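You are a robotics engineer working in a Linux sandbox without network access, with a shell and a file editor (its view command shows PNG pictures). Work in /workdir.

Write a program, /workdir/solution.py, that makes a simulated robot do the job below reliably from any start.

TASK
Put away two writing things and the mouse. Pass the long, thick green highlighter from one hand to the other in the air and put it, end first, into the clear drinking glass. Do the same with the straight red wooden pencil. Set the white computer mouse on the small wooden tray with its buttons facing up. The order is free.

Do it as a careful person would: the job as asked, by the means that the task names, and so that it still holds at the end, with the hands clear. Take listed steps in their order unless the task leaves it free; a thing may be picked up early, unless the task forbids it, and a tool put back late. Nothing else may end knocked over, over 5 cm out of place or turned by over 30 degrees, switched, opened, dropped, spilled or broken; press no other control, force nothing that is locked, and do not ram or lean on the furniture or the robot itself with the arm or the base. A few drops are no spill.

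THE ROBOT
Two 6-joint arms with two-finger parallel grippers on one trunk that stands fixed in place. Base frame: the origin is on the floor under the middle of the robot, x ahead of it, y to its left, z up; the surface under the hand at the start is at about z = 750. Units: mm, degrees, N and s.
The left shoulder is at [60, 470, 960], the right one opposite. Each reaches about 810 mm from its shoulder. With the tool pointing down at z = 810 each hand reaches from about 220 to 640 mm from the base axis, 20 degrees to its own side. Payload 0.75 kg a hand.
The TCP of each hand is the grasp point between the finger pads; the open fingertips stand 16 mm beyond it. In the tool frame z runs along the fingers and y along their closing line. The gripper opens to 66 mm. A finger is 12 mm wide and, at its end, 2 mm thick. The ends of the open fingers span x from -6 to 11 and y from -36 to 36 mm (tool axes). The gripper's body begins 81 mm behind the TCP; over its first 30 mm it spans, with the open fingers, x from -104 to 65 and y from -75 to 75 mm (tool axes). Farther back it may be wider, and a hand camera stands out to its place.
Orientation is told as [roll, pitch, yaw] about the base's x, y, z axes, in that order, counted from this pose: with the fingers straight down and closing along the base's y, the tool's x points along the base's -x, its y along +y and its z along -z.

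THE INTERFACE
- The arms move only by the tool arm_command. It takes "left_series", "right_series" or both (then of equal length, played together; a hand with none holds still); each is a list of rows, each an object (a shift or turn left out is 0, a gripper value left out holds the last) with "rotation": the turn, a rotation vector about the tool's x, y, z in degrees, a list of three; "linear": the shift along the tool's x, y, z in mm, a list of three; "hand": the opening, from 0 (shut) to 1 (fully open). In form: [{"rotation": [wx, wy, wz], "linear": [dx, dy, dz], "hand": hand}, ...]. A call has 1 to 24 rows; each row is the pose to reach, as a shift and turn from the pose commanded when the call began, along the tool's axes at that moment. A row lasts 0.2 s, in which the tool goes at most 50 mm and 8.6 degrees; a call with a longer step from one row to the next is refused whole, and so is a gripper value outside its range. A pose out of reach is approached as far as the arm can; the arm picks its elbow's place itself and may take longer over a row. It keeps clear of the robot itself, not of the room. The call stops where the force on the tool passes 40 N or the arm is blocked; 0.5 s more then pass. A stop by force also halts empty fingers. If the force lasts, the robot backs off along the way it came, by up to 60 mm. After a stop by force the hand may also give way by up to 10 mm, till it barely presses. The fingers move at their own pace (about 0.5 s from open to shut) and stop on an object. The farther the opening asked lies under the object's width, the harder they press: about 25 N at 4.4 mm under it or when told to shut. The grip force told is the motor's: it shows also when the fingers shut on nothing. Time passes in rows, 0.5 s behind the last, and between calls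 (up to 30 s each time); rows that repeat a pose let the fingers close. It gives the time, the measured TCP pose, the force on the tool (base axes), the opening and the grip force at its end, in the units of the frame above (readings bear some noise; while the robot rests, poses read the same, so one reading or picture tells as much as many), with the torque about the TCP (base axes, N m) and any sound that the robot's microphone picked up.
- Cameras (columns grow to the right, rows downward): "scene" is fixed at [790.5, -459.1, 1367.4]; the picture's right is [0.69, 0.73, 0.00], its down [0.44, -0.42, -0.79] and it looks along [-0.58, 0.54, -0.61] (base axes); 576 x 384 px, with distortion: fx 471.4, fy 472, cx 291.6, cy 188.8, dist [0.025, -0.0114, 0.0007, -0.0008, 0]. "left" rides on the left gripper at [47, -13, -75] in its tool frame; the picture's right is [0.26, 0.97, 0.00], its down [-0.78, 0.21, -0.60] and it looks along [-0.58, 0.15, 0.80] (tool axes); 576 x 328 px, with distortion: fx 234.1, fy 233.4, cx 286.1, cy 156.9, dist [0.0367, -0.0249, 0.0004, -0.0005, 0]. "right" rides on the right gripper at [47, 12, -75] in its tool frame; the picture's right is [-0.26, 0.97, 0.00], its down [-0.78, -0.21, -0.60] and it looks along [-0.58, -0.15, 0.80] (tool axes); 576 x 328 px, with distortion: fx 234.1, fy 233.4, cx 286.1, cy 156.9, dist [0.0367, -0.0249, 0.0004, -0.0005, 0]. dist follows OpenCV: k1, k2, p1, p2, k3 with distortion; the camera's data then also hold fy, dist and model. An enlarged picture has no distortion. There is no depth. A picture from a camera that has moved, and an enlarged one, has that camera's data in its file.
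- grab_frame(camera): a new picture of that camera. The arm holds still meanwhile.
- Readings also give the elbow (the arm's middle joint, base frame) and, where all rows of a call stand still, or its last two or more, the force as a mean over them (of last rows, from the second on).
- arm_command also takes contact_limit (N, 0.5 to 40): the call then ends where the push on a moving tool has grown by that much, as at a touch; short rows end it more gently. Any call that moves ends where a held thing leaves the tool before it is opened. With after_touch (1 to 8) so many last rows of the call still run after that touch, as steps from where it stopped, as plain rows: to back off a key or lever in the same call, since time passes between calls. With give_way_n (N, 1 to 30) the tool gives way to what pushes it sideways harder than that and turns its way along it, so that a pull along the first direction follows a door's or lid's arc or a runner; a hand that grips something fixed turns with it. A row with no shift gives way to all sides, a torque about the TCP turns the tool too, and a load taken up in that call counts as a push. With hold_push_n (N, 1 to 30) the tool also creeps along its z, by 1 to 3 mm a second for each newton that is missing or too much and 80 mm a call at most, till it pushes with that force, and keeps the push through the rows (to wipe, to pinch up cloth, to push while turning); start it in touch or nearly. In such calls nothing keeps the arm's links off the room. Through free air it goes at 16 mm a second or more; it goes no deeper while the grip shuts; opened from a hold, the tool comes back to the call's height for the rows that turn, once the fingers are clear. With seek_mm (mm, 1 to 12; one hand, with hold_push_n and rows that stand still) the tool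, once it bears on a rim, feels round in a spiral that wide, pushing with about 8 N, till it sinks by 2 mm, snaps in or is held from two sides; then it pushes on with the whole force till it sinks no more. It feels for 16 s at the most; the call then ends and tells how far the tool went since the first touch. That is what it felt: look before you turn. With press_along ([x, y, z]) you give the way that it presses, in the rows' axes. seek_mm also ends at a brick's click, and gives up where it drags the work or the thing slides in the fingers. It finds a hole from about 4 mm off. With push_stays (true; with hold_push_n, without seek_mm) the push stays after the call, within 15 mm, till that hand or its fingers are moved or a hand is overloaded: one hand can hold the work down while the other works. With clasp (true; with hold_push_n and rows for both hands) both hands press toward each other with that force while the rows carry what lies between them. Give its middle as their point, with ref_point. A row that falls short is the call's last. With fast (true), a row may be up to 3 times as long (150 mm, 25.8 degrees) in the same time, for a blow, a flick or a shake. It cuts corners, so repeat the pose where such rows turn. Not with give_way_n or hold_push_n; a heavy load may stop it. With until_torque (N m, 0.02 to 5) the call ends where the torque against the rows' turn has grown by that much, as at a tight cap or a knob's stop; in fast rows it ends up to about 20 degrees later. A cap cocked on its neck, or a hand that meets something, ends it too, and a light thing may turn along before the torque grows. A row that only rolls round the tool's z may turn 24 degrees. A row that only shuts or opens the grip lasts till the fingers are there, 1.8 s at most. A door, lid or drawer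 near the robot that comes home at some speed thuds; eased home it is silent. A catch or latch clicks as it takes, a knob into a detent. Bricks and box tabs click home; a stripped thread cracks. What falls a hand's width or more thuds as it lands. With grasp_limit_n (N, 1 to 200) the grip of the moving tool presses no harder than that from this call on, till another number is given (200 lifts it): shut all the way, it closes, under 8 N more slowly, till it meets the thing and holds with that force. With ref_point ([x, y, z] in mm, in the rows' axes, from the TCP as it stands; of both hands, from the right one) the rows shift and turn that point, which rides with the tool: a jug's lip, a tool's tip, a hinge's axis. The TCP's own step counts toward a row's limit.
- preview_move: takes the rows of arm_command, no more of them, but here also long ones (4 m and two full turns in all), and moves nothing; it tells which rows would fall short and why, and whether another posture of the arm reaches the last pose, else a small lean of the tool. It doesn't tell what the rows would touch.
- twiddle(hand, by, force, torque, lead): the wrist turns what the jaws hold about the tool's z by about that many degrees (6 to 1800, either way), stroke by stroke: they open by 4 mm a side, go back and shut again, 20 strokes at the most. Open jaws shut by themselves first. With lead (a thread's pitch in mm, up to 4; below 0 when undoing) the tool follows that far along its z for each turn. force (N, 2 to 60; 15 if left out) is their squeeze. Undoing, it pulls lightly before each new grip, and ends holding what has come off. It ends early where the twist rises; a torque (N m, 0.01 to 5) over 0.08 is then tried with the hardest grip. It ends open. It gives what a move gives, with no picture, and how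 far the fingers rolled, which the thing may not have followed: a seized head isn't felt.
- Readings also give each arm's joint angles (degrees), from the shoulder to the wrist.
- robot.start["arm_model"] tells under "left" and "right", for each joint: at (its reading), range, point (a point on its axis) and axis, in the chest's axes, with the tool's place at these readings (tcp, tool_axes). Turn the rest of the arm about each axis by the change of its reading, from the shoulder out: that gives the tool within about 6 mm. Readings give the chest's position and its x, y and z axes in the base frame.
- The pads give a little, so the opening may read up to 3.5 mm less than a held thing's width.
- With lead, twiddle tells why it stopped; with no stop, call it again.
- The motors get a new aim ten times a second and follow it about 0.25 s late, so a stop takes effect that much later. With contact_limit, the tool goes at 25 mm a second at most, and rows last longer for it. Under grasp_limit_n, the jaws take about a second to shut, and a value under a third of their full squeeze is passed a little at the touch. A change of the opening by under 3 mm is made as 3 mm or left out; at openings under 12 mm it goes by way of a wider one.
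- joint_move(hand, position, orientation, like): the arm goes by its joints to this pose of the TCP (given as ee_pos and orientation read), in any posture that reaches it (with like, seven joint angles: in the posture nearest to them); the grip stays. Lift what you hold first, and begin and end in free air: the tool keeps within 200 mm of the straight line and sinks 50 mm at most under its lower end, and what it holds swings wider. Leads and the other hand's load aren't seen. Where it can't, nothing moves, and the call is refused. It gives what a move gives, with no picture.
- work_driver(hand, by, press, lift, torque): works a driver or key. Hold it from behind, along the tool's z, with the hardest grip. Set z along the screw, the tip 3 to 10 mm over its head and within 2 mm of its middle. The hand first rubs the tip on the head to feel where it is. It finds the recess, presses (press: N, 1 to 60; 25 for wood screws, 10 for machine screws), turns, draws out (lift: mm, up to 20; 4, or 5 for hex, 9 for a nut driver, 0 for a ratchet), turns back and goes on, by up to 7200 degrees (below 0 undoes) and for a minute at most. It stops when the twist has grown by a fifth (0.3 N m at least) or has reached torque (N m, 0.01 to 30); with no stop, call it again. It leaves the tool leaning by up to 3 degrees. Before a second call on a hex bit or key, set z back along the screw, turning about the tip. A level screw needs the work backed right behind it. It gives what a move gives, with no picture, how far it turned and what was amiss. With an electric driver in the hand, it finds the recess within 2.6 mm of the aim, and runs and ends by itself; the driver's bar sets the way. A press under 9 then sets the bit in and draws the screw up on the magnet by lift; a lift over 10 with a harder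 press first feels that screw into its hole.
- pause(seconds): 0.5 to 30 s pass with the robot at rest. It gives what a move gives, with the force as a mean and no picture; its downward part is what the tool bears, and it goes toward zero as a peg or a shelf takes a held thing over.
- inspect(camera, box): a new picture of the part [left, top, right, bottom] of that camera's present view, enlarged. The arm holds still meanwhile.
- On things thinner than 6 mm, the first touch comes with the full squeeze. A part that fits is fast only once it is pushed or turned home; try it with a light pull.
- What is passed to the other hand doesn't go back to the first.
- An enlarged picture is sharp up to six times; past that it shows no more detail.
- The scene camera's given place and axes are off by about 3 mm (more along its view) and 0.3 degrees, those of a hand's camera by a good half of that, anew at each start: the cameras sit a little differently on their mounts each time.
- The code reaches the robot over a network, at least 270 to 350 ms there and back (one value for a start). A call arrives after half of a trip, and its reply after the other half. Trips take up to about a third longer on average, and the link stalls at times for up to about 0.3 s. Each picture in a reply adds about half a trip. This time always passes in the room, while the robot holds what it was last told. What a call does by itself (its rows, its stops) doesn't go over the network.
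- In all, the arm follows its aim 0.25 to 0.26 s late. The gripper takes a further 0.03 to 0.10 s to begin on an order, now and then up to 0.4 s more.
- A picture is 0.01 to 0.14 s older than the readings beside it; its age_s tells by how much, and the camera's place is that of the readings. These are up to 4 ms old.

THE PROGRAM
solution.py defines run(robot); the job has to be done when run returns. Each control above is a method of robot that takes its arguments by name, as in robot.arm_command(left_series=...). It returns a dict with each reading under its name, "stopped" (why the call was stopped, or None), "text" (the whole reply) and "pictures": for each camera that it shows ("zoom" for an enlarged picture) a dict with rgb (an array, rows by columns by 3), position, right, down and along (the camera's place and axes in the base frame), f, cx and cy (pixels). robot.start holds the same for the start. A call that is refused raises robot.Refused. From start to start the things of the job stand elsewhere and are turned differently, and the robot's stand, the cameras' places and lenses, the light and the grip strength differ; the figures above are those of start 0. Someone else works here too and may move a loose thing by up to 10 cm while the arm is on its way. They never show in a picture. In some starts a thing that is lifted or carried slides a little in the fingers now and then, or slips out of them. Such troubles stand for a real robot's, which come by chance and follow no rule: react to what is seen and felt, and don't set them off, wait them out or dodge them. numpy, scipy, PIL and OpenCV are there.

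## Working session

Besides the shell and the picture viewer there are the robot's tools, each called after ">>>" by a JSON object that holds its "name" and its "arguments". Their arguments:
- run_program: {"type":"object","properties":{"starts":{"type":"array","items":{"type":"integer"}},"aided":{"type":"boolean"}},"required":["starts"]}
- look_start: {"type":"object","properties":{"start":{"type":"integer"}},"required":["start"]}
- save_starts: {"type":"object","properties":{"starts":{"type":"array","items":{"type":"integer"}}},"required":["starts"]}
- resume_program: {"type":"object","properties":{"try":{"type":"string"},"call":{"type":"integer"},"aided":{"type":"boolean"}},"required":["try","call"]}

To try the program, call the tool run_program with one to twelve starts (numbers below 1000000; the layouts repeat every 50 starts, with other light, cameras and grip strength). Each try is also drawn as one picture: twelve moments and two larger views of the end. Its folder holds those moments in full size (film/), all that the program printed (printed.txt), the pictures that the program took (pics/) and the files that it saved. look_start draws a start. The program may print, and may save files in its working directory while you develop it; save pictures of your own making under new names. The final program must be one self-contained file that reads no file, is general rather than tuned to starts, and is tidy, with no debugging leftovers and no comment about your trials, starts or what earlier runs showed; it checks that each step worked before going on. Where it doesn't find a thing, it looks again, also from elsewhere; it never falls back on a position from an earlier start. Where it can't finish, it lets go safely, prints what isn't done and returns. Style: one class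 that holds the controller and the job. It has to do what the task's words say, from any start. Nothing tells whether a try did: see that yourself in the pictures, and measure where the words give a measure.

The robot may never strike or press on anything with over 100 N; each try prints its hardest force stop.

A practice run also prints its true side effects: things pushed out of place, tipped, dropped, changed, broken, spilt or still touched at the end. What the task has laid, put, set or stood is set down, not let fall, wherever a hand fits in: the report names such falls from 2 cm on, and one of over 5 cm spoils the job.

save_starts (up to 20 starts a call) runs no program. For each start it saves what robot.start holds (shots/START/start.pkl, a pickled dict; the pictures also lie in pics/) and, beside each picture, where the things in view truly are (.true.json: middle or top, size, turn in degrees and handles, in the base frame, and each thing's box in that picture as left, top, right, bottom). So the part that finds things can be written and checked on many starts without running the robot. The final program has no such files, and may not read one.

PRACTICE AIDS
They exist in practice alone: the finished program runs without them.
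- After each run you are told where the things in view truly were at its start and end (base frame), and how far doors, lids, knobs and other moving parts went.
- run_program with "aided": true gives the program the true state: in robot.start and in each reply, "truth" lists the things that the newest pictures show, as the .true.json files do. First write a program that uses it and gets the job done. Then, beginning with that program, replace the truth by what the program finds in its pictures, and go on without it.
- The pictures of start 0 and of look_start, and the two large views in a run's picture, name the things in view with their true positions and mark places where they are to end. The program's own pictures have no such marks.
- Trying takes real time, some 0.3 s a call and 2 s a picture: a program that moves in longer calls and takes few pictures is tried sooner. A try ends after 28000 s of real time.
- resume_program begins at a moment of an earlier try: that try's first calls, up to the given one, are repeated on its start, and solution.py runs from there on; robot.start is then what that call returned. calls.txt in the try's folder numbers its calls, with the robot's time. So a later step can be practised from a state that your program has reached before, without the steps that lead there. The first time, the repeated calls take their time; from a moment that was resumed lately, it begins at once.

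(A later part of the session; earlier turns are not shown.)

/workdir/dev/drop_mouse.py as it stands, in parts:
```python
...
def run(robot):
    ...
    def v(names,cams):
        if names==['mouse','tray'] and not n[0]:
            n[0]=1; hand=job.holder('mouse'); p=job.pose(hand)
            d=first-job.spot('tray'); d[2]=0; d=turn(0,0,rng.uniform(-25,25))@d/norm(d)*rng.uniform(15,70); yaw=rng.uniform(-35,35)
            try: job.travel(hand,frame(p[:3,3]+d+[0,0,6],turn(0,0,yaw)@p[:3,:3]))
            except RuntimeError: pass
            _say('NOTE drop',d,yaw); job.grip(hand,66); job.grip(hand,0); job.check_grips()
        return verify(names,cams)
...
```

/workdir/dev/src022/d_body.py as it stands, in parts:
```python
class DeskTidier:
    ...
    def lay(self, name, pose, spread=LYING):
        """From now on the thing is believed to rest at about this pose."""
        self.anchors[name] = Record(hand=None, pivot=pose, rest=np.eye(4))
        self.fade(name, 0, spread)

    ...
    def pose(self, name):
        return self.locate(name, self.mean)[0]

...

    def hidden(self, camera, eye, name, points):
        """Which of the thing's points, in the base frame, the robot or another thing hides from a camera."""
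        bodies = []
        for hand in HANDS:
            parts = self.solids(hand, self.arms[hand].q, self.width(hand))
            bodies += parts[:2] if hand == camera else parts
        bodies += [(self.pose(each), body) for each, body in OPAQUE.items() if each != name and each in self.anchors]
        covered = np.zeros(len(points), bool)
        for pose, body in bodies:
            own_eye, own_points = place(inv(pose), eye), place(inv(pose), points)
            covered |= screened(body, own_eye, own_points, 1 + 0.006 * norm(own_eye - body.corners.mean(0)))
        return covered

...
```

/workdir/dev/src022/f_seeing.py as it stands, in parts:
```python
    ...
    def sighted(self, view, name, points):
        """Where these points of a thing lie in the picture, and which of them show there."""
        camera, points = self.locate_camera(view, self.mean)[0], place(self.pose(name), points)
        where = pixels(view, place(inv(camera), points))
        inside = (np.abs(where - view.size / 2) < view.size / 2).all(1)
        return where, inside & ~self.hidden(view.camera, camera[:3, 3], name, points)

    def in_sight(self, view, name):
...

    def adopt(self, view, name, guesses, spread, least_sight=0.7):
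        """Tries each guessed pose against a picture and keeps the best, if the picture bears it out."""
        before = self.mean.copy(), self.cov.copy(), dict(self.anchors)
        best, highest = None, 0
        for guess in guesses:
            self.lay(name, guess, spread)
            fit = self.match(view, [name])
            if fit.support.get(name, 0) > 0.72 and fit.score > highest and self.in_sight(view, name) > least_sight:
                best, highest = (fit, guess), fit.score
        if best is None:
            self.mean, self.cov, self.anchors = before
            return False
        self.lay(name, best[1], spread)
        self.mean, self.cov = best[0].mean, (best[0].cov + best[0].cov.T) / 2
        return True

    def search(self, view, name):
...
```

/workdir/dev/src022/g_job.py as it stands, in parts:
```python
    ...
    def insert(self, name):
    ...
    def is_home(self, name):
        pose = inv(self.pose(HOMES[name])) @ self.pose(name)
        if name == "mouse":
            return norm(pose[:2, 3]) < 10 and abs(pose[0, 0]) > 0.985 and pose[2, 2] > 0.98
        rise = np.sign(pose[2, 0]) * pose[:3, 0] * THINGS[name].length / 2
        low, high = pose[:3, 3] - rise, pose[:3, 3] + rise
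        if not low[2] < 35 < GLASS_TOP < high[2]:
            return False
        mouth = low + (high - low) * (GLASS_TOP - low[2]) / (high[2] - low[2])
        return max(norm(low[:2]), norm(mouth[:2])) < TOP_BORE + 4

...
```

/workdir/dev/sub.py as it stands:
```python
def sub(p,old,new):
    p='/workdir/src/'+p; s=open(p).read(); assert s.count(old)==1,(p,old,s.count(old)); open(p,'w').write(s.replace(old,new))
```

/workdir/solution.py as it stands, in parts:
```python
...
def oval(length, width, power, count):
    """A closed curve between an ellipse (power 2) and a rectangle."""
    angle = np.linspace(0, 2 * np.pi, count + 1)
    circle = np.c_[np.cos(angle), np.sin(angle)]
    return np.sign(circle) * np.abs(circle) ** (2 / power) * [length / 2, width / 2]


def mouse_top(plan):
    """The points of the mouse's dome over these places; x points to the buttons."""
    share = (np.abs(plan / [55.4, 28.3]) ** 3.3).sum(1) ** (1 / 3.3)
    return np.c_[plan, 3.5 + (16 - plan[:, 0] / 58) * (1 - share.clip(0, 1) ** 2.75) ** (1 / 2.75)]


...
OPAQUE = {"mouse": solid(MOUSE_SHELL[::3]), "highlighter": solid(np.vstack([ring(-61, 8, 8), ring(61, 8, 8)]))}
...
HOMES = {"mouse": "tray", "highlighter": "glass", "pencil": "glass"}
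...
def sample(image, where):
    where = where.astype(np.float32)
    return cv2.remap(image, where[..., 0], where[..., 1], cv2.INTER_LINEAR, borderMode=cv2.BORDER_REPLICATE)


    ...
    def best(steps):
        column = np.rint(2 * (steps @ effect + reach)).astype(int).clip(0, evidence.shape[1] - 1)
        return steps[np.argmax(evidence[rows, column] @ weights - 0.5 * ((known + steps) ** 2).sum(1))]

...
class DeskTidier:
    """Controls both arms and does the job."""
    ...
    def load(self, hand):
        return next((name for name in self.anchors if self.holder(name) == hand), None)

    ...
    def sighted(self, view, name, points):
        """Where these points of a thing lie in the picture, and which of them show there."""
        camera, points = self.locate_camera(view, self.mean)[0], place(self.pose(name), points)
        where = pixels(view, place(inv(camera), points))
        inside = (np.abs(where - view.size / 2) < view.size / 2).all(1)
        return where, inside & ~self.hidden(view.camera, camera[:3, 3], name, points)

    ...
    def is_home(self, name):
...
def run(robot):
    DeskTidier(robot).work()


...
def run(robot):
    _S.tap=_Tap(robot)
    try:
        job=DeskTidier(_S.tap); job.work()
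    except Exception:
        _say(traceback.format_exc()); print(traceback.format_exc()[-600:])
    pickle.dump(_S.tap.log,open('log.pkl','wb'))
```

```bash
cd /workdir && cat > dev/white.py <<'E'
import sys,glob,json,pickle,copy,os,numpy as np
from PIL import Image
d=os.path.abspath(sys.argv[1]); os.makedirs('/tmp/rp/'+os.path.basename(d),exist_ok=True); os.chdir('/tmp/rp/'+os.path.basename(d))
NEW={}; exec(''.join(open(f).read() for f in sorted(glob.glob('/workdir/src/[a-c]_*.py'))),NEW)
def load_pic(f):
    p=json.load(open(f[:-4]+'.json')); p['rgb']=np.array(Image.open(f).convert('RGB')); return p
exec(open(d+'/solution.py').read())
cv2.setNumThreads(1)
class Refused(Exception): pass
class End(BaseException): pass
class Fake:
    def __init__(s,d):
        s.log=pickle.load(open(d+'/log.pkl','rb')); s.start=s.log[0][2]; s.n=0; s.Refused=Refused
        s.files=sorted([f for f in glob.glob(d+'/pics/*.png') if '/000_' not in f],key=lambda f:int(os.path.basename(f).split('_')[0])); s.k=0
    def __getattr__(s,k):
        def f(**kw):
            s.n+=1
            if s.n>=len(s.log) or s.log[s.n][0]!=k or s.n>130: raise End(f'{s.n} {k}')
            r=dict(s.log[s.n][2])
            if k in('grab_frame','inspect'):
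                s.file=s.files[s.k]; s.k+=1; r['pictures']={'zoom' if k=='inspect' else kw['camera']:load_pic(s.file)}
            return r
        return f
R=Fake(d); _a=DeskTidier.adopt; out=[]
def adopt(job,view,name,*a,**k):
    r=_a(job,view,name,*a,**k)
    if r and name=='mouse':
        f=[f for f in R.files[:R.k] if view.camera in f or (view.camera=='scene' and 'zoom' in f)][-1]
        w=NEW['develop'](load_pic(f)).shades['white']
        where,shows=job.sighted(view,'mouse',mouse_top(oval(80,34,2.8,16)))
        out.append('%s %.2f/%d'%(os.path.basename(f)[:-4],sample(w,where[None])[0][shows].mean(),shows.sum()))
        if k and job.is_home('mouse'): raise End()
    return r
DeskTidier.adopt=adopt
try: run(R)
except End as e: pass
print(os.path.basename(d),out)
E
ls -d runs/02[12]_* runs/018_* | xargs -P2 -n1 python3 dev/white.py 2>&1 | grep -v "^the\|^done\|^All"
```

```text
Traceback (most recent call last):
  File "<string>", line 1503, in run
  File "<string>", line 1382, in attempt
  File "<string>", line 1441, in g
  File "<string>", line 1046, in prepare
  File "<string>", line 961, in search
  File "/workdir/dev/white.py", line 30, in adopt
    where,shows=job.sighted(view,'mouse',mouse_top(oval(80,34,2.8,16)))
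                ^^^^^^^^^^^
AttributeError: 'DeskTidier' object has no attribute 'sighted'

018_start20 []
Traceback (most recent call last):
  File "<string>", line 1503, in run
  File "<string>", line 1382, in attempt
  File "<string>", line 1441, in g
  File "<string>", line 1046, in prepare
  File "<string>", line 961, in search
  File "/workdir/dev/white.py", line 30, in adopt
    where,shows=job.sighted(view,'mouse',mouse_top(oval(80,34,2.8,16)))
                ^^^^^^^^^^^
AttributeError: 'DeskTidier' object has no attribute 'sighted'

018_start19 []
Traceback (most recent call last):
  File "<string>", line 1503, in run
  File "<string>", line 1382, in attempt
  File "<string>", line 1441, in g
  File "<string>", line 1046, in prepare
  File "<string>", line 961, in search
  File "/workdir/dev/white.py", line 30, in adopt
    where,shows=job.sighted(view,'mouse',mouse_top(oval(80,34,2.8,16)))
                ^^^^^^^^^^^
AttributeError: 'DeskTidier' object has no attribute 'sighted'

018_start22 []
Traceback (most recent call last):
  File "<string>", line 1503, in run
  File "<string>", line 1382, in attempt
  File "<string>", line 1441, in g
  File "<string>", line 1046, in prepare
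  File "<string>", line 961, in search
  File "/workdir/dev/white.py", line 30, in adopt
    where,shows=job.sighted(view,'mouse',mouse_top(oval(80,34,2.8,16)))
                ^^^^^^^^^^^
AttributeError: 'DeskTidier' object has no attribute 'sighted'

018_start21 []
Traceback (most recent call last):
  File "<string>", line 1503, in run
  File "<string>", line 1382, in attempt
  File "<string>", line 1441, in g
  File "<string>", line 1046, in prepare
  File "<string>", line 961, in search
  File "/workdir/dev/white.py", line 30, in adopt
    where,shows=job.sighted(view,'mouse',mouse_top(oval(80,34,2.8,16)))
                ^^^^^^^^^^^
AttributeError: 'DeskTidier' object has no attribute 'sighted'

018_start24 []
Traceback (most recent call last):
  File "<string>", line 1503, in run
  File "<string>", line 1382, in attempt
  File "<string>", line 1441, in g
  File "<string>", line 1046, in prepare
  File "<string>", line 961, in search
  File "/workdir/dev/white.py", line 30, in adopt
    where,shows=job.sighted(view,'mouse',mouse_top(oval(80,34,2.8,16)))
                ^^^^^^^^^^^
AttributeError: 'DeskTidier' object has no attribute 'sighted'

018_start25 []
021_start53 ['006_zoom 1.00/17', '098_right 1.00/17']
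021_start52 ['007_zoom 1.00/17', '142_right 1.00/12']
021_start55 ['006_zoom 1.00/17', '124_right 1.00/15']
021_start68 ['009_zoom 0.94/17', '103_right 1.00/17']
021_start69 ['006_zoom 1.00/17', '095_right 1.00/17']
021_start70 ['065_zoom 1.00/17', '108_right 1.00/17']
021_start71 ['006_zoom 1.00/17', '100_right 1.00/15']
021_start72 ['006_zoom 1.00/17', '099_right 1.00/12']
021_start75 ['006_zoom 1.00/17', '101_right 1.00/17']
021_start78 ['006_zoom 1.00/17', '087_right 1.00/17']
022_start107 ['006_zoom 1.00/17', '090_right 1.00/12']
022_start108 ['009_zoom 1.00/17', '097_right 1.00/14']
022_start110 ['006_zoom 1.00/17', '134_right 1.00/13']
022_start111 ['009_zoom 1.00/17', '100_right 1.00/17']
022_start112 ['006_zoom 1.00/17', '123_right 1.00/12']
022_start115 ['092_right 0.00/12']
022_start117 ['006_zoom 1.00/17', '097_right 1.00/9']
022_start116 ['112_right 0.00/15', '155_right 1.00/17']
022_start123 ['006_zoom 1.00/17', '092_right 1.00/13']
022_start124 ['006_zoom 1.00/17', '091_right 1.00/14']
022_start126 ['006_zoom 1.00/17', '088_zoom 1.00/17']
022_start127 ['006_zoom 1.00/17', '127_right 1.00/12']
```

```bash
cd /workdir && python3 - <<'E'
import sys; sys.path.insert(0,'dev')
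from sub import sub
sub('d_body.py','''    def hidden(self, camera, eye, name, points):
        """Which of the thing's points, in the base frame, the robot or another thing hides from a camera."""''','''    def hidden(self, camera, eye, name, points, screens=OPAQUE):
        """Which of the thing's points, in the base frame, the robot or one of these things hides from a camera."""''')
sub('d_body.py','''[(self.pose(each), body) for each, body in OPAQUE.items() if each != name and each in self.anchors]''','''[(self.pose(each), OPAQUE[each]) for each in screens if each != name and each in self.anchors]''')
sub('f_seeing.py','''        """Where these points of a thing lie in the picture, and which of them show there."""''','''        """Where these points of a thing lie in the picture, and which of them show there, but for its contents."""''')
sub('f_seeing.py','''        return where, inside & ~self.hidden(view.camera, camera[:3, 3], name, points)
''','''        screens = [each for each in OPAQUE if HOMES[each] != name]
        return where, inside & ~self.hidden(view.camera, camera[:3, 3], name, points, screens)
''')
sub('f_seeing.py','''    def adopt(self,''','''    def white_on_top(self, view):
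        """Whether what is taken for the mouse is white, which tells it from the empty tray."""
        where, shows = self.sighted(view, "mouse", mouse_top(oval(80, 34, 2.8, 16)))
        return sample(view.shades["white"], where[None])[0] @ shows > 0.7 * shows.sum()

    def adopt(self,''')
sub('f_seeing.py','''        if best is None:
            self.mean, self.cov, self.anchors = before
            return False
        self.lay(name, best[1], spread)
        self.mean, self.cov = best[0].mean, (best[0].cov + best[0].cov.T) / 2
        return True
''','''        if best is not None:
            self.lay(name, best[1], spread)
            self.mean, self.cov = best[0].mean, (best[0].cov + best[0].cov.T) / 2
            if name != "mouse" or self.white_on_top(view):
                return True
        self.mean, self.cov, self.anchors = before
        return False
''')
sub('g_job.py','norm(pose[:2, 3]) < 10 and abs','norm(pose[:2, 3]) < 7.5 and abs')
E
sed -e 's/rng.uniform(-25,25))@d\/norm(d)\*rng.uniform(15,70); yaw=rng.uniform(-35,35)/rng.uniform(-180,180))@d\/norm(d)*rng.uniform(7,28); yaw=rng.uniform(-25,25)/' dev/drop_mouse.py > dev/drop_mouse2.py; grep -n "rng.uniform" dev/drop_mouse2.py; ./build.sh; cat dev/drop_mouse2.py >> solution.py; grep -h "adopt mouse .* True HOME" runs/02[12]*/dbg.txt | python3 -c "
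import sys,re,numpy as np
r=[]
for l in sys.stdin:
    n=[float(x) for x in re.findall(r'-?\d+\.?\d*',l.split('HOME')[1])]
    r.append(round(np.hypot(n[0]-n[4],n[1]-n[5]),1))
print(sorted(r))"
```

```text
10:            d=first-job.spot('tray'); d[2]=0; d=turn(0,0,rng.uniform(-180,180))@d/norm(d)*rng.uniform(7,28); yaw=rng.uniform(-25,25)
[np.float64(0.0), np.float64(0.1), np.float64(0.2), np.float64(0.3), np.float64(0.3), np.float64(0.4), np.float64(0.4), np.float64(0.4), np.float64(0.4), np.float64(0.4), np.float64(0.4), np.float64(0.4), np.float64(0.5), np.float64(0.5), np.float64(0.5), np.float64(0.5), np.float64(0.6), np.float64(0.6), np.float64(0.6), np.float64(0.6), np.float64(0.6), np.float64(0.8), np.float64(0.8), np.float64(0.8), np.float64(0.9), np.float64(0.9), np.float64(0.9), np.float64(0.9), np.float64(1.0), np.float64(1.0), np.float64(1.1), np.float64(1.1), np.float64(1.2), np.float64(1.4), np.float64(1.7), np.float64(1.8), np.float64(2.2), np.float64(2.8), np.float64(3.8), np.float64(4.7), np.float64(8.5), np.float64(9.0)]
```

>>> {"name": "run_program", "arguments": {"starts": [115,116,126,157,171,216,154,168], "aided": true}}

```text
start 115: the program ran to its end; ended at 397 s after 206 calls; force stops 0; side effects: none; picture: runs/026_start115/film.png
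truly, at the start (base frame, mm): highlighter middle [453.0, 250.0, 758.0], turned -4.0 degrees; drinking glass middle [493.0, -58.0, 796.0], turned -58.0 degrees; pencil middle [320.0, 114.0, 754.0], turned -115.0 degrees; computer mouse middle [310.0, -48.0, 761.0], turned 115.0 degrees; wooden tray middle [400.0, -291.0, 756.0], turned -74.0 degrees; main mouse button middle [286.0, -74.0, 761.0], slid to -0.0 (shut 0.0, open 1.0); menu mouse button middle [275.0, -50.0, 761.0], slid to -0.0 (shut 0.0, open 1.0); patch lead plug middle [531.0, 207.0, 755.0], turned -11.0 degrees; recorder stop key middle [605.0, 226.0, 806.0], slid to -0.0 (shut 0.0, open 3.0); cassette middle [565.0, 100.0, 756.0], turned -87.0 degrees; recorder forward key middle [605.0, 253.0, 806.0], slid to -0.0 (shut 0.0, open 3.0); recorder rewind key middle [605.0, 280.0, 806.0], slid to -0.0 (shut 0.0, open 3.0); sponge middle [590.0, -300.0, 766.0]; recorder play key middle [605.0, 307.0, 806.0], slid to -0.0 (shut 0.0, open 3.0); patch lead middle [543.0, 329.0, 753.0]; recorder record key middle [605.0, 334.0, 806.0], slid to -0.0 (shut 0.0, open 3.0)
truly, at the end (base frame, mm): highlighter middle [453.0, 250.0, 758.0], turned -4.0 degrees; drinking glass middle [493.0, -58.0, 796.0], turned -58.0 degrees; pencil middle [320.0, 114.0, 754.0], turned -115.0 degrees; computer mouse middle [422.0, -284.0, 770.0], turned 161.0 degrees; wooden tray middle [402.0, -290.0, 756.0], turned -74.0 degrees; menu mouse button middle [399.0, -310.0, 767.0], slid to -0.0 (shut 0.0, open 1.0); scroll wheel middle [412.0, -311.0, 771.0], turned to 0.0 degrees (shut 0.0, open 360.0); main mouse button middle [424.0, -319.0, 770.0], slid to -0.0 (shut 0.0, open 1.0); patch lead plug middle [547.0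, 448.0, 755.0], turned -171.0 degrees; recorder record key middle [605.0, 334.0, 806.0], slid to -0.0 (shut 0.0, open 3.0); patch lead middle [543.0, 329.0, 753.0]; recorder play key middle [605.0, 307.0, 806.0], slid to -0.0 (shut 0.0, open 3.0)
truly, parts that move: main mouse button slides from 0 (shut) to 1 (open) mm: -0 at the start, -0 to -0 on the way, -0 at the end; menu mouse button slides from 0 (shut) to 1 (open) mm: -0 at the start, -0 to -0 on the way, -0 at the end; recorder stop key slides from 0 (shut) to 3 (open) mm: -0 at the start, -0 to -0 on the way, -0 at the end; recorder forward key slides from 0 (shut) to 3 (open) mm: -0 at the start, -0 to -0 on the way, -0 at the end; recorder rewind key slides from 0 (shut) to 3 (open) mm: -0 at the start, -0 to -0 on the way, -0 at the end; recorder play key slides from 0 (shut) to 3 (open) mm: -0 at the start, -0 to -0 on the way, -0 at the end; recorder record key slides from 0 (shut) to 3 (open) mm: -0 at the start, -0 to -0 on the way, -0 at the end; recorder lid turns from 0 (shut) to 95 (open) degrees: -0 at the start, -0 to -0 on the way, -0 at the end
the mouse has left the right hand
the mouse is not seen at the tray
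the right hand missed the mouse
the mouse is not seen at the tray
the mouse can't be grasped where it lies
the mouse is not seen at the tray
the mouse can't be grasped where it lies
the mouse is not seen at the tray
the mouse can't be grasped where it lies
the mouse is not seen at the tray
the mouse can't be grasped where it lies
the mouse is not seen at the tray
the mouse can't be grasped where it lies
the mouse is not seen at the tray
done set()

start 116: the program ran to its end; ended at 329 s after 166 calls; force stops 0; side effects: none; picture: runs/026_start116/film.png
truly, at the start (base frame, mm): highlighter middle [457.0, 36.0, 758.0], turned -149.0 degrees; drinking glass middle [460.0, -91.0, 796.0], turned 88.0 degrees; pencil middle [295.0, 133.0, 754.0], turned 91.0 degrees; computer mouse middle [282.0, -77.0, 761.0], turned -162.0 degrees; wooden tray middle [390.0, -228.0, 756.0], turned 80.0 degrees; sponge middle [590.0, -300.0, 766.0]; main mouse button middle [305.0, -104.0, 761.0], slid to -0.0 (shut 0.0, open 1.0); menu mouse button middle [279.0, -112.0, 761.0], slid to -0.0 (shut 0.0, open 1.0); cassette middle [565.0, 100.0, 756.0], turned -87.0 degrees; patch lead plug middle [531.0, 207.0, 755.0], turned -11.0 degrees; recorder stop key middle [605.0, 226.0, 806.0], slid to -0.0 (shut 0.0, open 3.0); recorder forward key middle [605.0, 253.0, 806.0], slid to -0.0 (shut 0.0, open 3.0); recorder rewind key middle [605.0, 280.0, 806.0], slid to -0.0 (shut 0.0, open 3.0); recorder play key middle [605.0, 307.0, 806.0], slid to -0.0 (shut 0.0, open 3.0); patch lead middle [543.0, 329.0, 753.0]; recorder record key middle [605.0, 334.0, 806.0], slid to -0.0 (shut 0.0, open 3.0)
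truly, at the end (base frame, mm): highlighter middle [457.0, 36.0, 758.0], turned -149.0 degrees; drinking glass middle [460.0, -91.0, 796.0], turned 88.0 degrees; pencil middle [295.0, 133.0, 754.0], turned 91.0 degrees; computer mouse middle [390.0, -227.0, 768.0], turned -10.0 degrees; wooden tray middle [390.0, -227.0, 756.0], turned 80.0 degrees; scroll wheel middle [395.0, -199.0, 771.0], turned to 0.0 degrees (shut 0.0, open 360.0); main mouse button middle [383.0, -192.0, 769.0], slid to -0.0 (shut 0.0, open 1.0); menu mouse button middle [409.0, -197.0, 769.0], slid to -0.0 (shut 0.0, open 1.0); patch lead middle [543.0, 329.0, 753.0]
truly, parts that move: main mouse button slides from 0 (shut) to 1 (open) mm: -0 at the start, -0 to -0 on the way, -0 at the end; menu mouse button slides from 0 (shut) to 1 (open) mm: -0 at the start, -0 to -0 on the way, -0 at the end; recorder stop key slides from 0 (shut) to 3 (open) mm: -0 at the start, -0 to -0 on the way, -0 at the end; recorder forward key slides from 0 (shut) to 3 (open) mm: -0 at the start, -0 to -0 on the way, -0 at the end; recorder rewind key slides from 0 (shut) to 3 (open) mm: -0 at the start, -0 to -0 on the way, -0 at the end; recorder play key slides from 0 (shut) to 3 (open) mm: -0 at the start, -0 to -0 on the way, -0 at the end; recorder record key slides from 0 (shut) to 3 (open) mm: -0 at the start, -0 to -0 on the way, -0 at the end; scroll wheel turns from 0 (shut) to 360 (open) degrees: -0 at the start, -0 to -0 on the way, 0 at the end
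the mouse has left the right hand
the mouse has left the right hand
the mouse is not seen at the tray
the mouse has left the right hand
the mouse is not seen at the tray
done {'mouse'}

start 126: the program ran to its end; ended at 284 s after 142 calls; force stops 0; side effects: none; picture: runs/026_start126/film.png
truly, at the start (base frame, mm): highlighter middle [465.0, 179.0, 758.0], turned -30.0 degrees; drinking glass middle [515.0, -126.0, 796.0], turned -132.0 degrees; pencil middle [421.0, 31.0, 754.0], turned -35.0 degrees; computer mouse middle [377.0, -134.0, 761.0], turned 85.0 degrees; wooden tray middle [415.0, -277.0, 756.0], turned 57.0 degrees; scroll wheel middle [349.0, -131.0, 763.0], turned to -0.0 degrees (shut 0.0, open 360.0); main mouse button middle [343.0, -144.0, 761.0], slid to -0.0 (shut 0.0, open 1.0); menu mouse button middle [346.0, -118.0, 761.0], slid to -0.0 (shut 0.0, open 1.0); cassette middle [615.0, 100.0, 756.0], turned -87.0 degrees; patch lead plug middle [581.0, 207.0, 755.0], turned -11.0 degrees; recorder stop key middle [655.0, 226.0, 806.0], slid to -0.0 (shut 0.0, open 3.0); recorder forward key middle [655.0, 253.0, 806.0], slid to -0.0 (shut 0.0, open 3.0); recorder rewind key middle [655.0, 280.0, 806.0], slid to -0.0 (shut 0.0, open 3.0); recorder play key middle [655.0, 307.0, 806.0], slid to -0.0 (shut 0.0, open 3.0); patch lead middle [593.0, 329.0, 753.0]
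truly, at the end (base frame, mm): highlighter middle [465.0, 179.0, 758.0], turned -30.0 degrees; drinking glass middle [515.0, -126.0, 796.0], turned -132.0 degrees; pencil middle [421.0, 31.0, 754.0], turned -35.0 degrees; computer mouse middle [415.0, -275.0, 768.0], turned -33.0 degrees; wooden tray middle [415.0, -275.0, 756.0], turned 57.0 degrees; scroll wheel middle [430.0, -251.0, 772.0], turned to -0.0 degrees (shut 0.0, open 360.0); menu mouse button middle [444.0, -254.0, 770.0], slid to -0.0 (shut 0.0, open 1.0); main mouse button middle [422.0, -240.0, 769.0], slid to -0.0 (shut 0.0, open 1.0)
truly, parts that move: scroll wheel turns from 0 (shut) to 360 (open) degrees: -0 at the start, -0 to -0 on the way, -0 at the end; main mouse button slides from 0 (shut) to 1 (open) mm: -0 at the start, -0 to -0 on the way, -0 at the end; menu mouse button slides from 0 (shut) to 1 (open) mm: -0 at the start, -0 to -0 on the way, -0 at the end; recorder stop key slides from 0 (shut) to 3 (open) mm: -0 at the start, -0 to -0 on the way, -0 at the end; recorder forward key slides from 0 (shut) to 3 (open) mm: -0 at the start, -0 to -0 on the way, -0 at the end; recorder rewind key slides from 0 (shut) to 3 (open) mm: -0 at the start, -0 to -0 on the way, -0 at the end; recorder play key slides from 0 (shut) to 3 (open) mm: -0 at the start, -0 to -0 on the way, -0 at the end; recorder record key slides from 0 (shut) to 3 (open) mm: -0 at the start, -0 to -0 on the way, -0 at the end
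the mouse has left the right hand
the mouse has left the right hand
the mouse is not seen at the tray
done {'mouse'}

start 157: the program ran to its end; ended at 249 s after 141 calls; force stops 0; side effects: none; picture: runs/026_start157/film.png
truly, at the start (base frame, mm): highlighter middle [491.0, 195.0, 758.0], turned 151.0 degrees; drinking glass middle [552.0, 0.0, 796.0], turned -20.0 degrees; pencil middle [391.0, 166.0, 754.0], turned 91.0 degrees; computer mouse middle [418.0, -76.0, 761.0], turned 91.0 degrees; wooden tray middle [411.0, -230.0, 756.0], turned -52.0 degrees; main mouse button middle [386.0, -90.0, 761.0], slid to -0.0 (shut 0.0, open 1.0); menu mouse button middle [385.0, -64.0, 761.0], slid to -0.0 (shut 0.0, open 1.0)
truly, at the end (base frame, mm): highlighter middle [491.0, 195.0, 758.0], turned 151.0 degrees; drinking glass middle [552.0, 0.0, 796.0], turned -20.0 degrees; pencil middle [391.0, 166.0, 754.0], turned 91.0 degrees; computer mouse middle [410.0, -231.0, 768.0], turned 39.0 degrees; wooden tray middle [409.0, -232.0, 756.0], turned -52.0 degrees; main mouse button middle [379.0, -214.0, 770.0], slid to -0.0 (shut 0.0, open 1.0); scroll wheel middle [392.0, -209.0, 771.0], turned to 0.0 degrees (shut 0.0, open 360.0); menu mouse button middle [399.0, -197.0, 769.0], slid to -0.0 (shut 0.0, open 1.0)
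truly, parts that move: main mouse button slides from 0 (shut) to 1 (open) mm: -0 at the start, -0 to -0 on the way, -0 at the end; menu mouse button slides from 0 (shut) to 1 (open) mm: -0 at the start, -0 to -0 on the way, -0 at the end; recorder stop key slides from 0 (shut) to 3 (open) mm: -0 at the start, -0 to -0 on the way, -0 at the end; recorder forward key slides from 0 (shut) to 3 (open) mm: -0 at the start, -0 to -0 on the way, -0 at the end; recorder rewind key slides from 0 (shut) to 3 (open) mm: -0 at the start, -0 to -0 on the way, -0 at the end; recorder play key slides from 0 (shut) to 3 (open) mm: -0 at the start, -0 to -0 on the way, -0 at the end; scroll wheel turns from 0 (shut) to 360 (open) degrees: -0 at the start, -0 to -0 on the way, 0 at the end; recorder record key slides from 0 (shut) to 3 (open) mm: -0 at the start, -0 to -0 on the way, -0 at the end
the mouse has left the right hand
the mouse is not seen at the tray
done {'mouse'}

start 171: the program ran to its end; ended at 299 s after 160 calls; force stops 0; side effects: none; picture: runs/026_start171/film.png
truly, at the start (base frame, mm): highlighter middle [375.0, 181.0, 758.0], turned 96.0 degrees; drinking glass middle [486.0, 5.0, 796.0], turned -12.0 degrees; pencil middle [316.0, 203.0, 754.0], turned -101.0 degrees; computer mouse middle [291.0, -14.0, 761.0], turned 13.0 degrees; wooden tray middle [460.0, -198.0, 756.0], turned -42.0 degrees; menu mouse button middle [297.0, 21.0, 761.0], slid to -0.0 (shut 0.0, open 1.0); main mouse button middle [271.0, 15.0, 761.0], slid to -0.0 (shut 0.0, open 1.0); patch lead plug middle [531.0, 257.0, 755.0], turned -11.0 degrees; cassette middle [565.0, 150.0, 756.0], turned -87.0 degrees; recorder stop key middle [605.0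, 276.0, 806.0], slid to -0.0 (shut 0.0, open 3.0); sponge middle [590.0, -250.0, 766.0]; recorder forward key middle [605.0, 303.0, 806.0], slid to -0.0 (shut 0.0, open 3.0); recorder rewind key middle [605.0, 330.0, 806.0], slid to -0.0 (shut 0.0, open 3.0); recorder play key middle [605.0, 357.0, 806.0], slid to -0.0 (shut 0.0, open 3.0); patch lead middle [543.0, 379.0, 753.0]; recorder record key middle [605.0, 384.0, 806.0], slid to -0.0 (shut 0.0, open 3.0)
truly, at the end (base frame, mm): highlighter middle [375.0, 181.0, 758.0], turned 96.0 degrees; drinking glass middle [486.0, 5.0, 796.0], turned -12.0 degrees; pencil middle [316.0, 203.0, 754.0], turned -101.0 degrees; computer mouse middle [461.0, -200.0, 768.0], turned 48.0 degrees; wooden tray middle [460.0, -200.0, 756.0], turned -42.0 degrees; patch lead middle [543.0, 379.0, 753.0]; recorder rewind key middle [605.0, 330.0, 806.0], slid to -0.0 (shut 0.0, open 3.0); main mouse button middle [427.0, -188.0, 769.0], slid to -0.0 (shut 0.0, open 1.0); scroll wheel middle [440.0, -181.0, 771.0], turned to 0.0 degrees (shut 0.0, open 360.0); recorder forward key middle [605.0, 303.0, 806.0], slid to -0.0 (shut 0.0, open 3.0)
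truly, parts that move: menu mouse button slides from 0 (shut) to 1 (open) mm: -0 at the start, -0 to -0 on the way, -0 at the end; main mouse button slides from 0 (shut) to 1 (open) mm: -0 at the start, -0 to -0 on the way, -0 at the end; recorder stop key slides from 0 (shut) to 3 (open) mm: -0 at the start, -0 to -0 on the way, -0 at the end; recorder forward key slides from 0 (shut) to 3 (open) mm: -0 at the start, -0 to -0 on the way, -0 at the end; recorder rewind key slides from 0 (shut) to 3 (open) mm: -0 at the start, -0 to -0 on the way, -0 at the end; recorder play key slides from 0 (shut) to 3 (open) mm: -0 at the start, -0 to -0 on the way, -0 at the end; recorder record key slides from 0 (shut) to 3 (open) mm: -0 at the start, -0 to -0 on the way, -0 at the end; scroll wheel turns from 0 (shut) to 360 (open) degrees: -0 at the start, -0 to -0 on the way, 0 at the end
the mouse has left the right hand
the mouse is not seen at the tray
the mouse has left the right hand
the mouse is not seen at the tray
done {'mouse'}

start 216: the program ran to its end; ended at 342 s after 173 calls; force stops 0; side effects: none; picture: runs/026_start216/film.png
truly, at the start (base frame, mm): highlighter middle [457.0, 36.0, 758.0], turned -149.0 degrees; drinking glass middle [460.0, -91.0, 796.0], turned 88.0 degrees; pencil middle [295.0, 133.0, 754.0], turned 91.0 degrees; computer mouse middle [282.0, -77.0, 761.0], turned -162.0 degrees; wooden tray middle [390.0, -228.0, 756.0], turned 80.0 degrees; patch lead plug middle [531.0, 207.0, 755.0], turned -11.0 degrees; scroll wheel middle [290.0, -104.0, 763.0], turned to -0.0 degrees (shut 0.0, open 360.0); main mouse button middle [305.0, -104.0, 761.0], slid to -0.0 (shut 0.0, open 1.0); cassette middle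 [565.0, 100.0, 756.0], turned -87.0 degrees; menu mouse button middle [279.0, -112.0, 761.0], slid to -0.0 (shut 0.0, open 1.0); recorder stop key middle [605.0, 226.0, 806.0], slid to -0.0 (shut 0.0, open 3.0); recorder forward key middle [605.0, 253.0, 806.0], slid to -0.0 (shut 0.0, open 3.0); recorder rewind key middle [605.0, 280.0, 806.0], slid to -0.0 (shut 0.0, open 3.0); recorder play key middle [605.0, 307.0, 806.0], slid to -0.0 (shut 0.0, open 3.0); patch lead middle [543.0, 329.0, 753.0]; recorder record key middle [605.0, 334.0, 806.0], slid to -0.0 (shut 0.0, open 3.0)
truly, at the end (base frame, mm): highlighter middle [457.0, 36.0, 758.0], turned -149.0 degrees; drinking glass middle [460.0, -91.0, 796.0], turned 88.0 degrees; pencil middle [295.0, 133.0, 754.0], turned 91.0 degrees; computer mouse middle [379.0, -226.0, 769.0], turned 176.0 degrees; wooden tray middle [390.0, -228.0, 756.0], turned 80.0 degrees; menu mouse button middle [364.0, -258.0, 771.0], slid to -0.0 (shut 0.0, open 1.0); scroll wheel middle [378.0, -254.0, 771.0], turned to -0.0 degrees (shut 0.0, open 360.0); main mouse button middle [391.0, -260.0, 767.0], slid to -0.0 (shut 0.0, open 1.0); patch lead middle [543.0, 329.0, 753.0]; recorder record key middle [605.0, 334.0, 806.0], slid to -0.0 (shut 0.0, open 3.0); recorder play key middle [605.0, 307.0, 806.0], slid to -0.0 (shut 0.0, open 3.0)
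truly, parts that move: scroll wheel turns from 0 (shut) to 360 (open) degrees: -0 at the start, -0 to -0 on the way, -0 at the end; main mouse button slides from 0 (shut) to 1 (open) mm: -0 at the start, -0 to -0 on the way, -0 at the end; menu mouse button slides from 0 (shut) to 1 (open) mm: -0 at the start, -0 to -0 on the way, -0 at the end; recorder stop key slides from 0 (shut) to 3 (open) mm: -0 at the start, -0 to -0 on the way, -0 at the end; recorder forward key slides from 0 (shut) to 3 (open) mm: -0 at the start, -0 to -0 on the way, -0 at the end; recorder rewind key slides from 0 (shut) to 3 (open) mm: -0 at the start, -0 to -0 on the way, -0 at the end; recorder play key slides from 0 (shut) to 3 (open) mm: -0 at the start, -0 to -0 on the way, -0 at the end; recorder record key slides from 0 (shut) to 3 (open) mm: -0 at the start, -0 to -0 on the way, -0 at the end
the mouse has left the right hand
the mouse is not seen at the tray
the mouse can't be grasped where it lies
the mouse is not seen at the tray
the mouse can't be grasped where it lies
the mouse is not seen at the tray
the mouse can't be grasped where it lies
the mouse is not seen at the tray
the mouse can't be grasped where it lies
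the mouse is not seen at the tray
the mouse can't be grasped where it lies
the mouse is not seen at the tray
the mouse can't be grasped where it lies
the mouse is not seen at the tray
done set()

start 154: the program ran to its end; ended at 476 s after 262 calls; force stops 0; side effects: none; picture: runs/026_start154/film.png
truly, at the start (base frame, mm): highlighter middle [468.0, 123.0, 758.0], turned 59.0 degrees; drinking glass middle [512.0, -99.0, 796.0], turned 110.0 degrees; pencil middle [408.0, 163.0, 754.0], turned -90.0 degrees; computer mouse middle [299.0, 16.0, 761.0], turned 68.0 degrees; wooden tray middle [329.0, -159.0, 756.0], turned -43.0 degrees; menu mouse button middle [274.0, 40.0, 761.0], slid to -0.0 (shut 0.0, open 1.0); scroll wheel middle [273.0, 26.0, 763.0], turned to -0.0 degrees (shut 0.0, open 360.0); main mouse button middle [264.0, 16.0, 761.0], slid to -0.0 (shut 0.0, open 1.0); cassette middle [565.0, 150.0, 756.0], turned -87.0 degrees
truly, at the end (base frame, mm): highlighter middle [468.0, 123.0, 758.0], turned 59.0 degrees; drinking glass middle [512.0, -99.0, 796.0], turned 110.0 degrees; pencil middle [408.0, 163.0, 754.0], turned -90.0 degrees; computer mouse middle [343.0, -140.0, 770.0], turned 9.0 degrees; wooden tray middle [339.0, -156.0, 756.0], turned -43.0 degrees; patch lead middle [543.0, 379.0, 753.0]; recorder play key middle [605.0, 357.0, 806.0], slid to -0.0 (shut 0.0, open 3.0); recorder rewind key middle [605.0, 330.0, 806.0], slid to -0.0 (shut 0.0, open 3.0); recorder forward key middle [605.0, 303.0, 806.0], slid to -0.0 (shut 0.0, open 3.0)
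truly, parts that move: menu mouse button slides from 0 (shut) to 1 (open) mm: -0 at the start, -0 to -0 on the way, -0 at the end; scroll wheel turns from 0 (shut) to 360 (open) degrees: -0 at the start, -0 to -0 on the way, 0 at the end; main mouse button slides from 0 (shut) to 1 (open) mm: -0 at the start, -0 to -0 on the way, -0 at the end; recorder record key slides from 0 (shut) to 3 (open) mm: -0 at the start, -0 to -0 on the way, -0 at the end; recorder play key slides from 0 (shut) to 3 (open) mm: -0 at the start, -0 to -0 on the way, -0 at the end; recorder rewind key slides from 0 (shut) to 3 (open) mm: -0 at the start, -0 to -0 on the way, -0 at the end; recorder forward key slides from 0 (shut) to 3 (open) mm: -0 at the start, -0 to -0 on the way, -0 at the end; recorder stop key slides from 0 (shut) to 3 (open) mm: -0 at the start, -0 to -0 on the way, -0 at the end
the mouse has left the right hand
the mouse is not seen at the tray
the mouse can't be grasped where it lies
the mouse is not seen at the tray
the right hand missed the mouse
the mouse is not seen at the tray
the mouse can't be grasped where it lies
the mouse is not seen at the tray
the mouse has left the right hand
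the mouse is not seen at the tray
the mouse can't be grasped where it lies
the mouse is not seen at the tray
the mouse has left the right hand
the mouse is not seen at the tray
done set()

start 168: the program ran to its end; ended at 250 s after 128 calls; force stops 0; side effects: none; picture: runs/026_start168/film.png
truly, at the start (base frame, mm): highlighter middle [471.0, 235.0, 758.0], turned 74.0 degrees; drinking glass middle [413.0, -153.0, 796.0], turned -5.0 degrees; pencil middle [309.0, 104.0, 754.0], turned -141.0 degrees; computer mouse middle [314.0, -151.0, 761.0], turned 167.0 degrees; wooden tray middle [360.0, -276.0, 756.0], turned -11.0 degrees; main mouse button middle [320.0, -186.0, 761.0], slid to -0.0 (shut 0.0, open 1.0); scroll wheel middle [308.0, -178.0, 763.0], turned to -0.0 degrees (shut 0.0, open 360.0); menu mouse button middle [294.0, -180.0, 761.0], slid to -0.0 (shut 0.0, open 1.0); sponge middle [590.0, -250.0, 766.0]; cassette middle [565.0, 150.0, 756.0], turned -87.0 degrees; patch lead plug middle [531.0, 257.0, 755.0], turned -11.0 degrees
truly, at the end (base frame, mm): highlighter middle [471.0, 235.0, 758.0], turned 74.0 degrees; drinking glass middle [413.0, -153.0, 796.0], turned -5.0 degrees; pencil middle [309.0, 104.0, 754.0], turned -141.0 degrees; computer mouse middle [359.0, -276.0, 768.0], turned -100.0 degrees; wooden tray middle [359.0, -276.0, 756.0], turned -11.0 degrees; menu mouse button middle [389.0, -295.0, 769.0], slid to -0.0 (shut 0.0, open 1.0); scroll wheel middle [387.0, -281.0, 771.0], turned to 0.0 degrees (shut 0.0, open 360.0); main mouse button middle [394.0, -269.0, 769.0], slid to -0.0 (shut 0.0, open 1.0); patch lead middle [543.0, 379.0, 753.0]; recorder forward key middle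 [605.0, 303.0, 806.0], slid to -0.0 (shut 0.0, open 3.0)
truly, parts that move: main mouse button slides from 0 (shut) to 1 (open) mm: -0 at the start, -0 to -0 on the way, -0 at the end; scroll wheel turns from 0 (shut) to 360 (open) degrees: -0 at the start, -0 to -0 on the way, 0 at the end; menu mouse button slides from 0 (shut) to 1 (open) mm: -0 at the start, -0 to -0 on the way, -0 at the end; recorder play key slides from 0 (shut) to 3 (open) mm: -0 at the start, -0 to -0 on the way, -0 at the end; recorder rewind key slides from 0 (shut) to 3 (open) mm: -0 at the start, -0 to -0 on the way, -0 at the end; recorder forward key slides from 0 (shut) to 3 (open) mm: -0 at the start, -0 to -0 on the way, -0 at the end; recorder stop key slides from 0 (shut) to 3 (open) mm: -0 at the start, -0 to -0 on the way, -0 at the end; recorder record key slides from 0 (shut) to 3 (open) mm: -0 at the start, -0 to -0 on the way, -0 at the end
the mouse has left the right hand
the mouse has left the right hand
the mouse is not seen at the tray
done {'mouse'}
```

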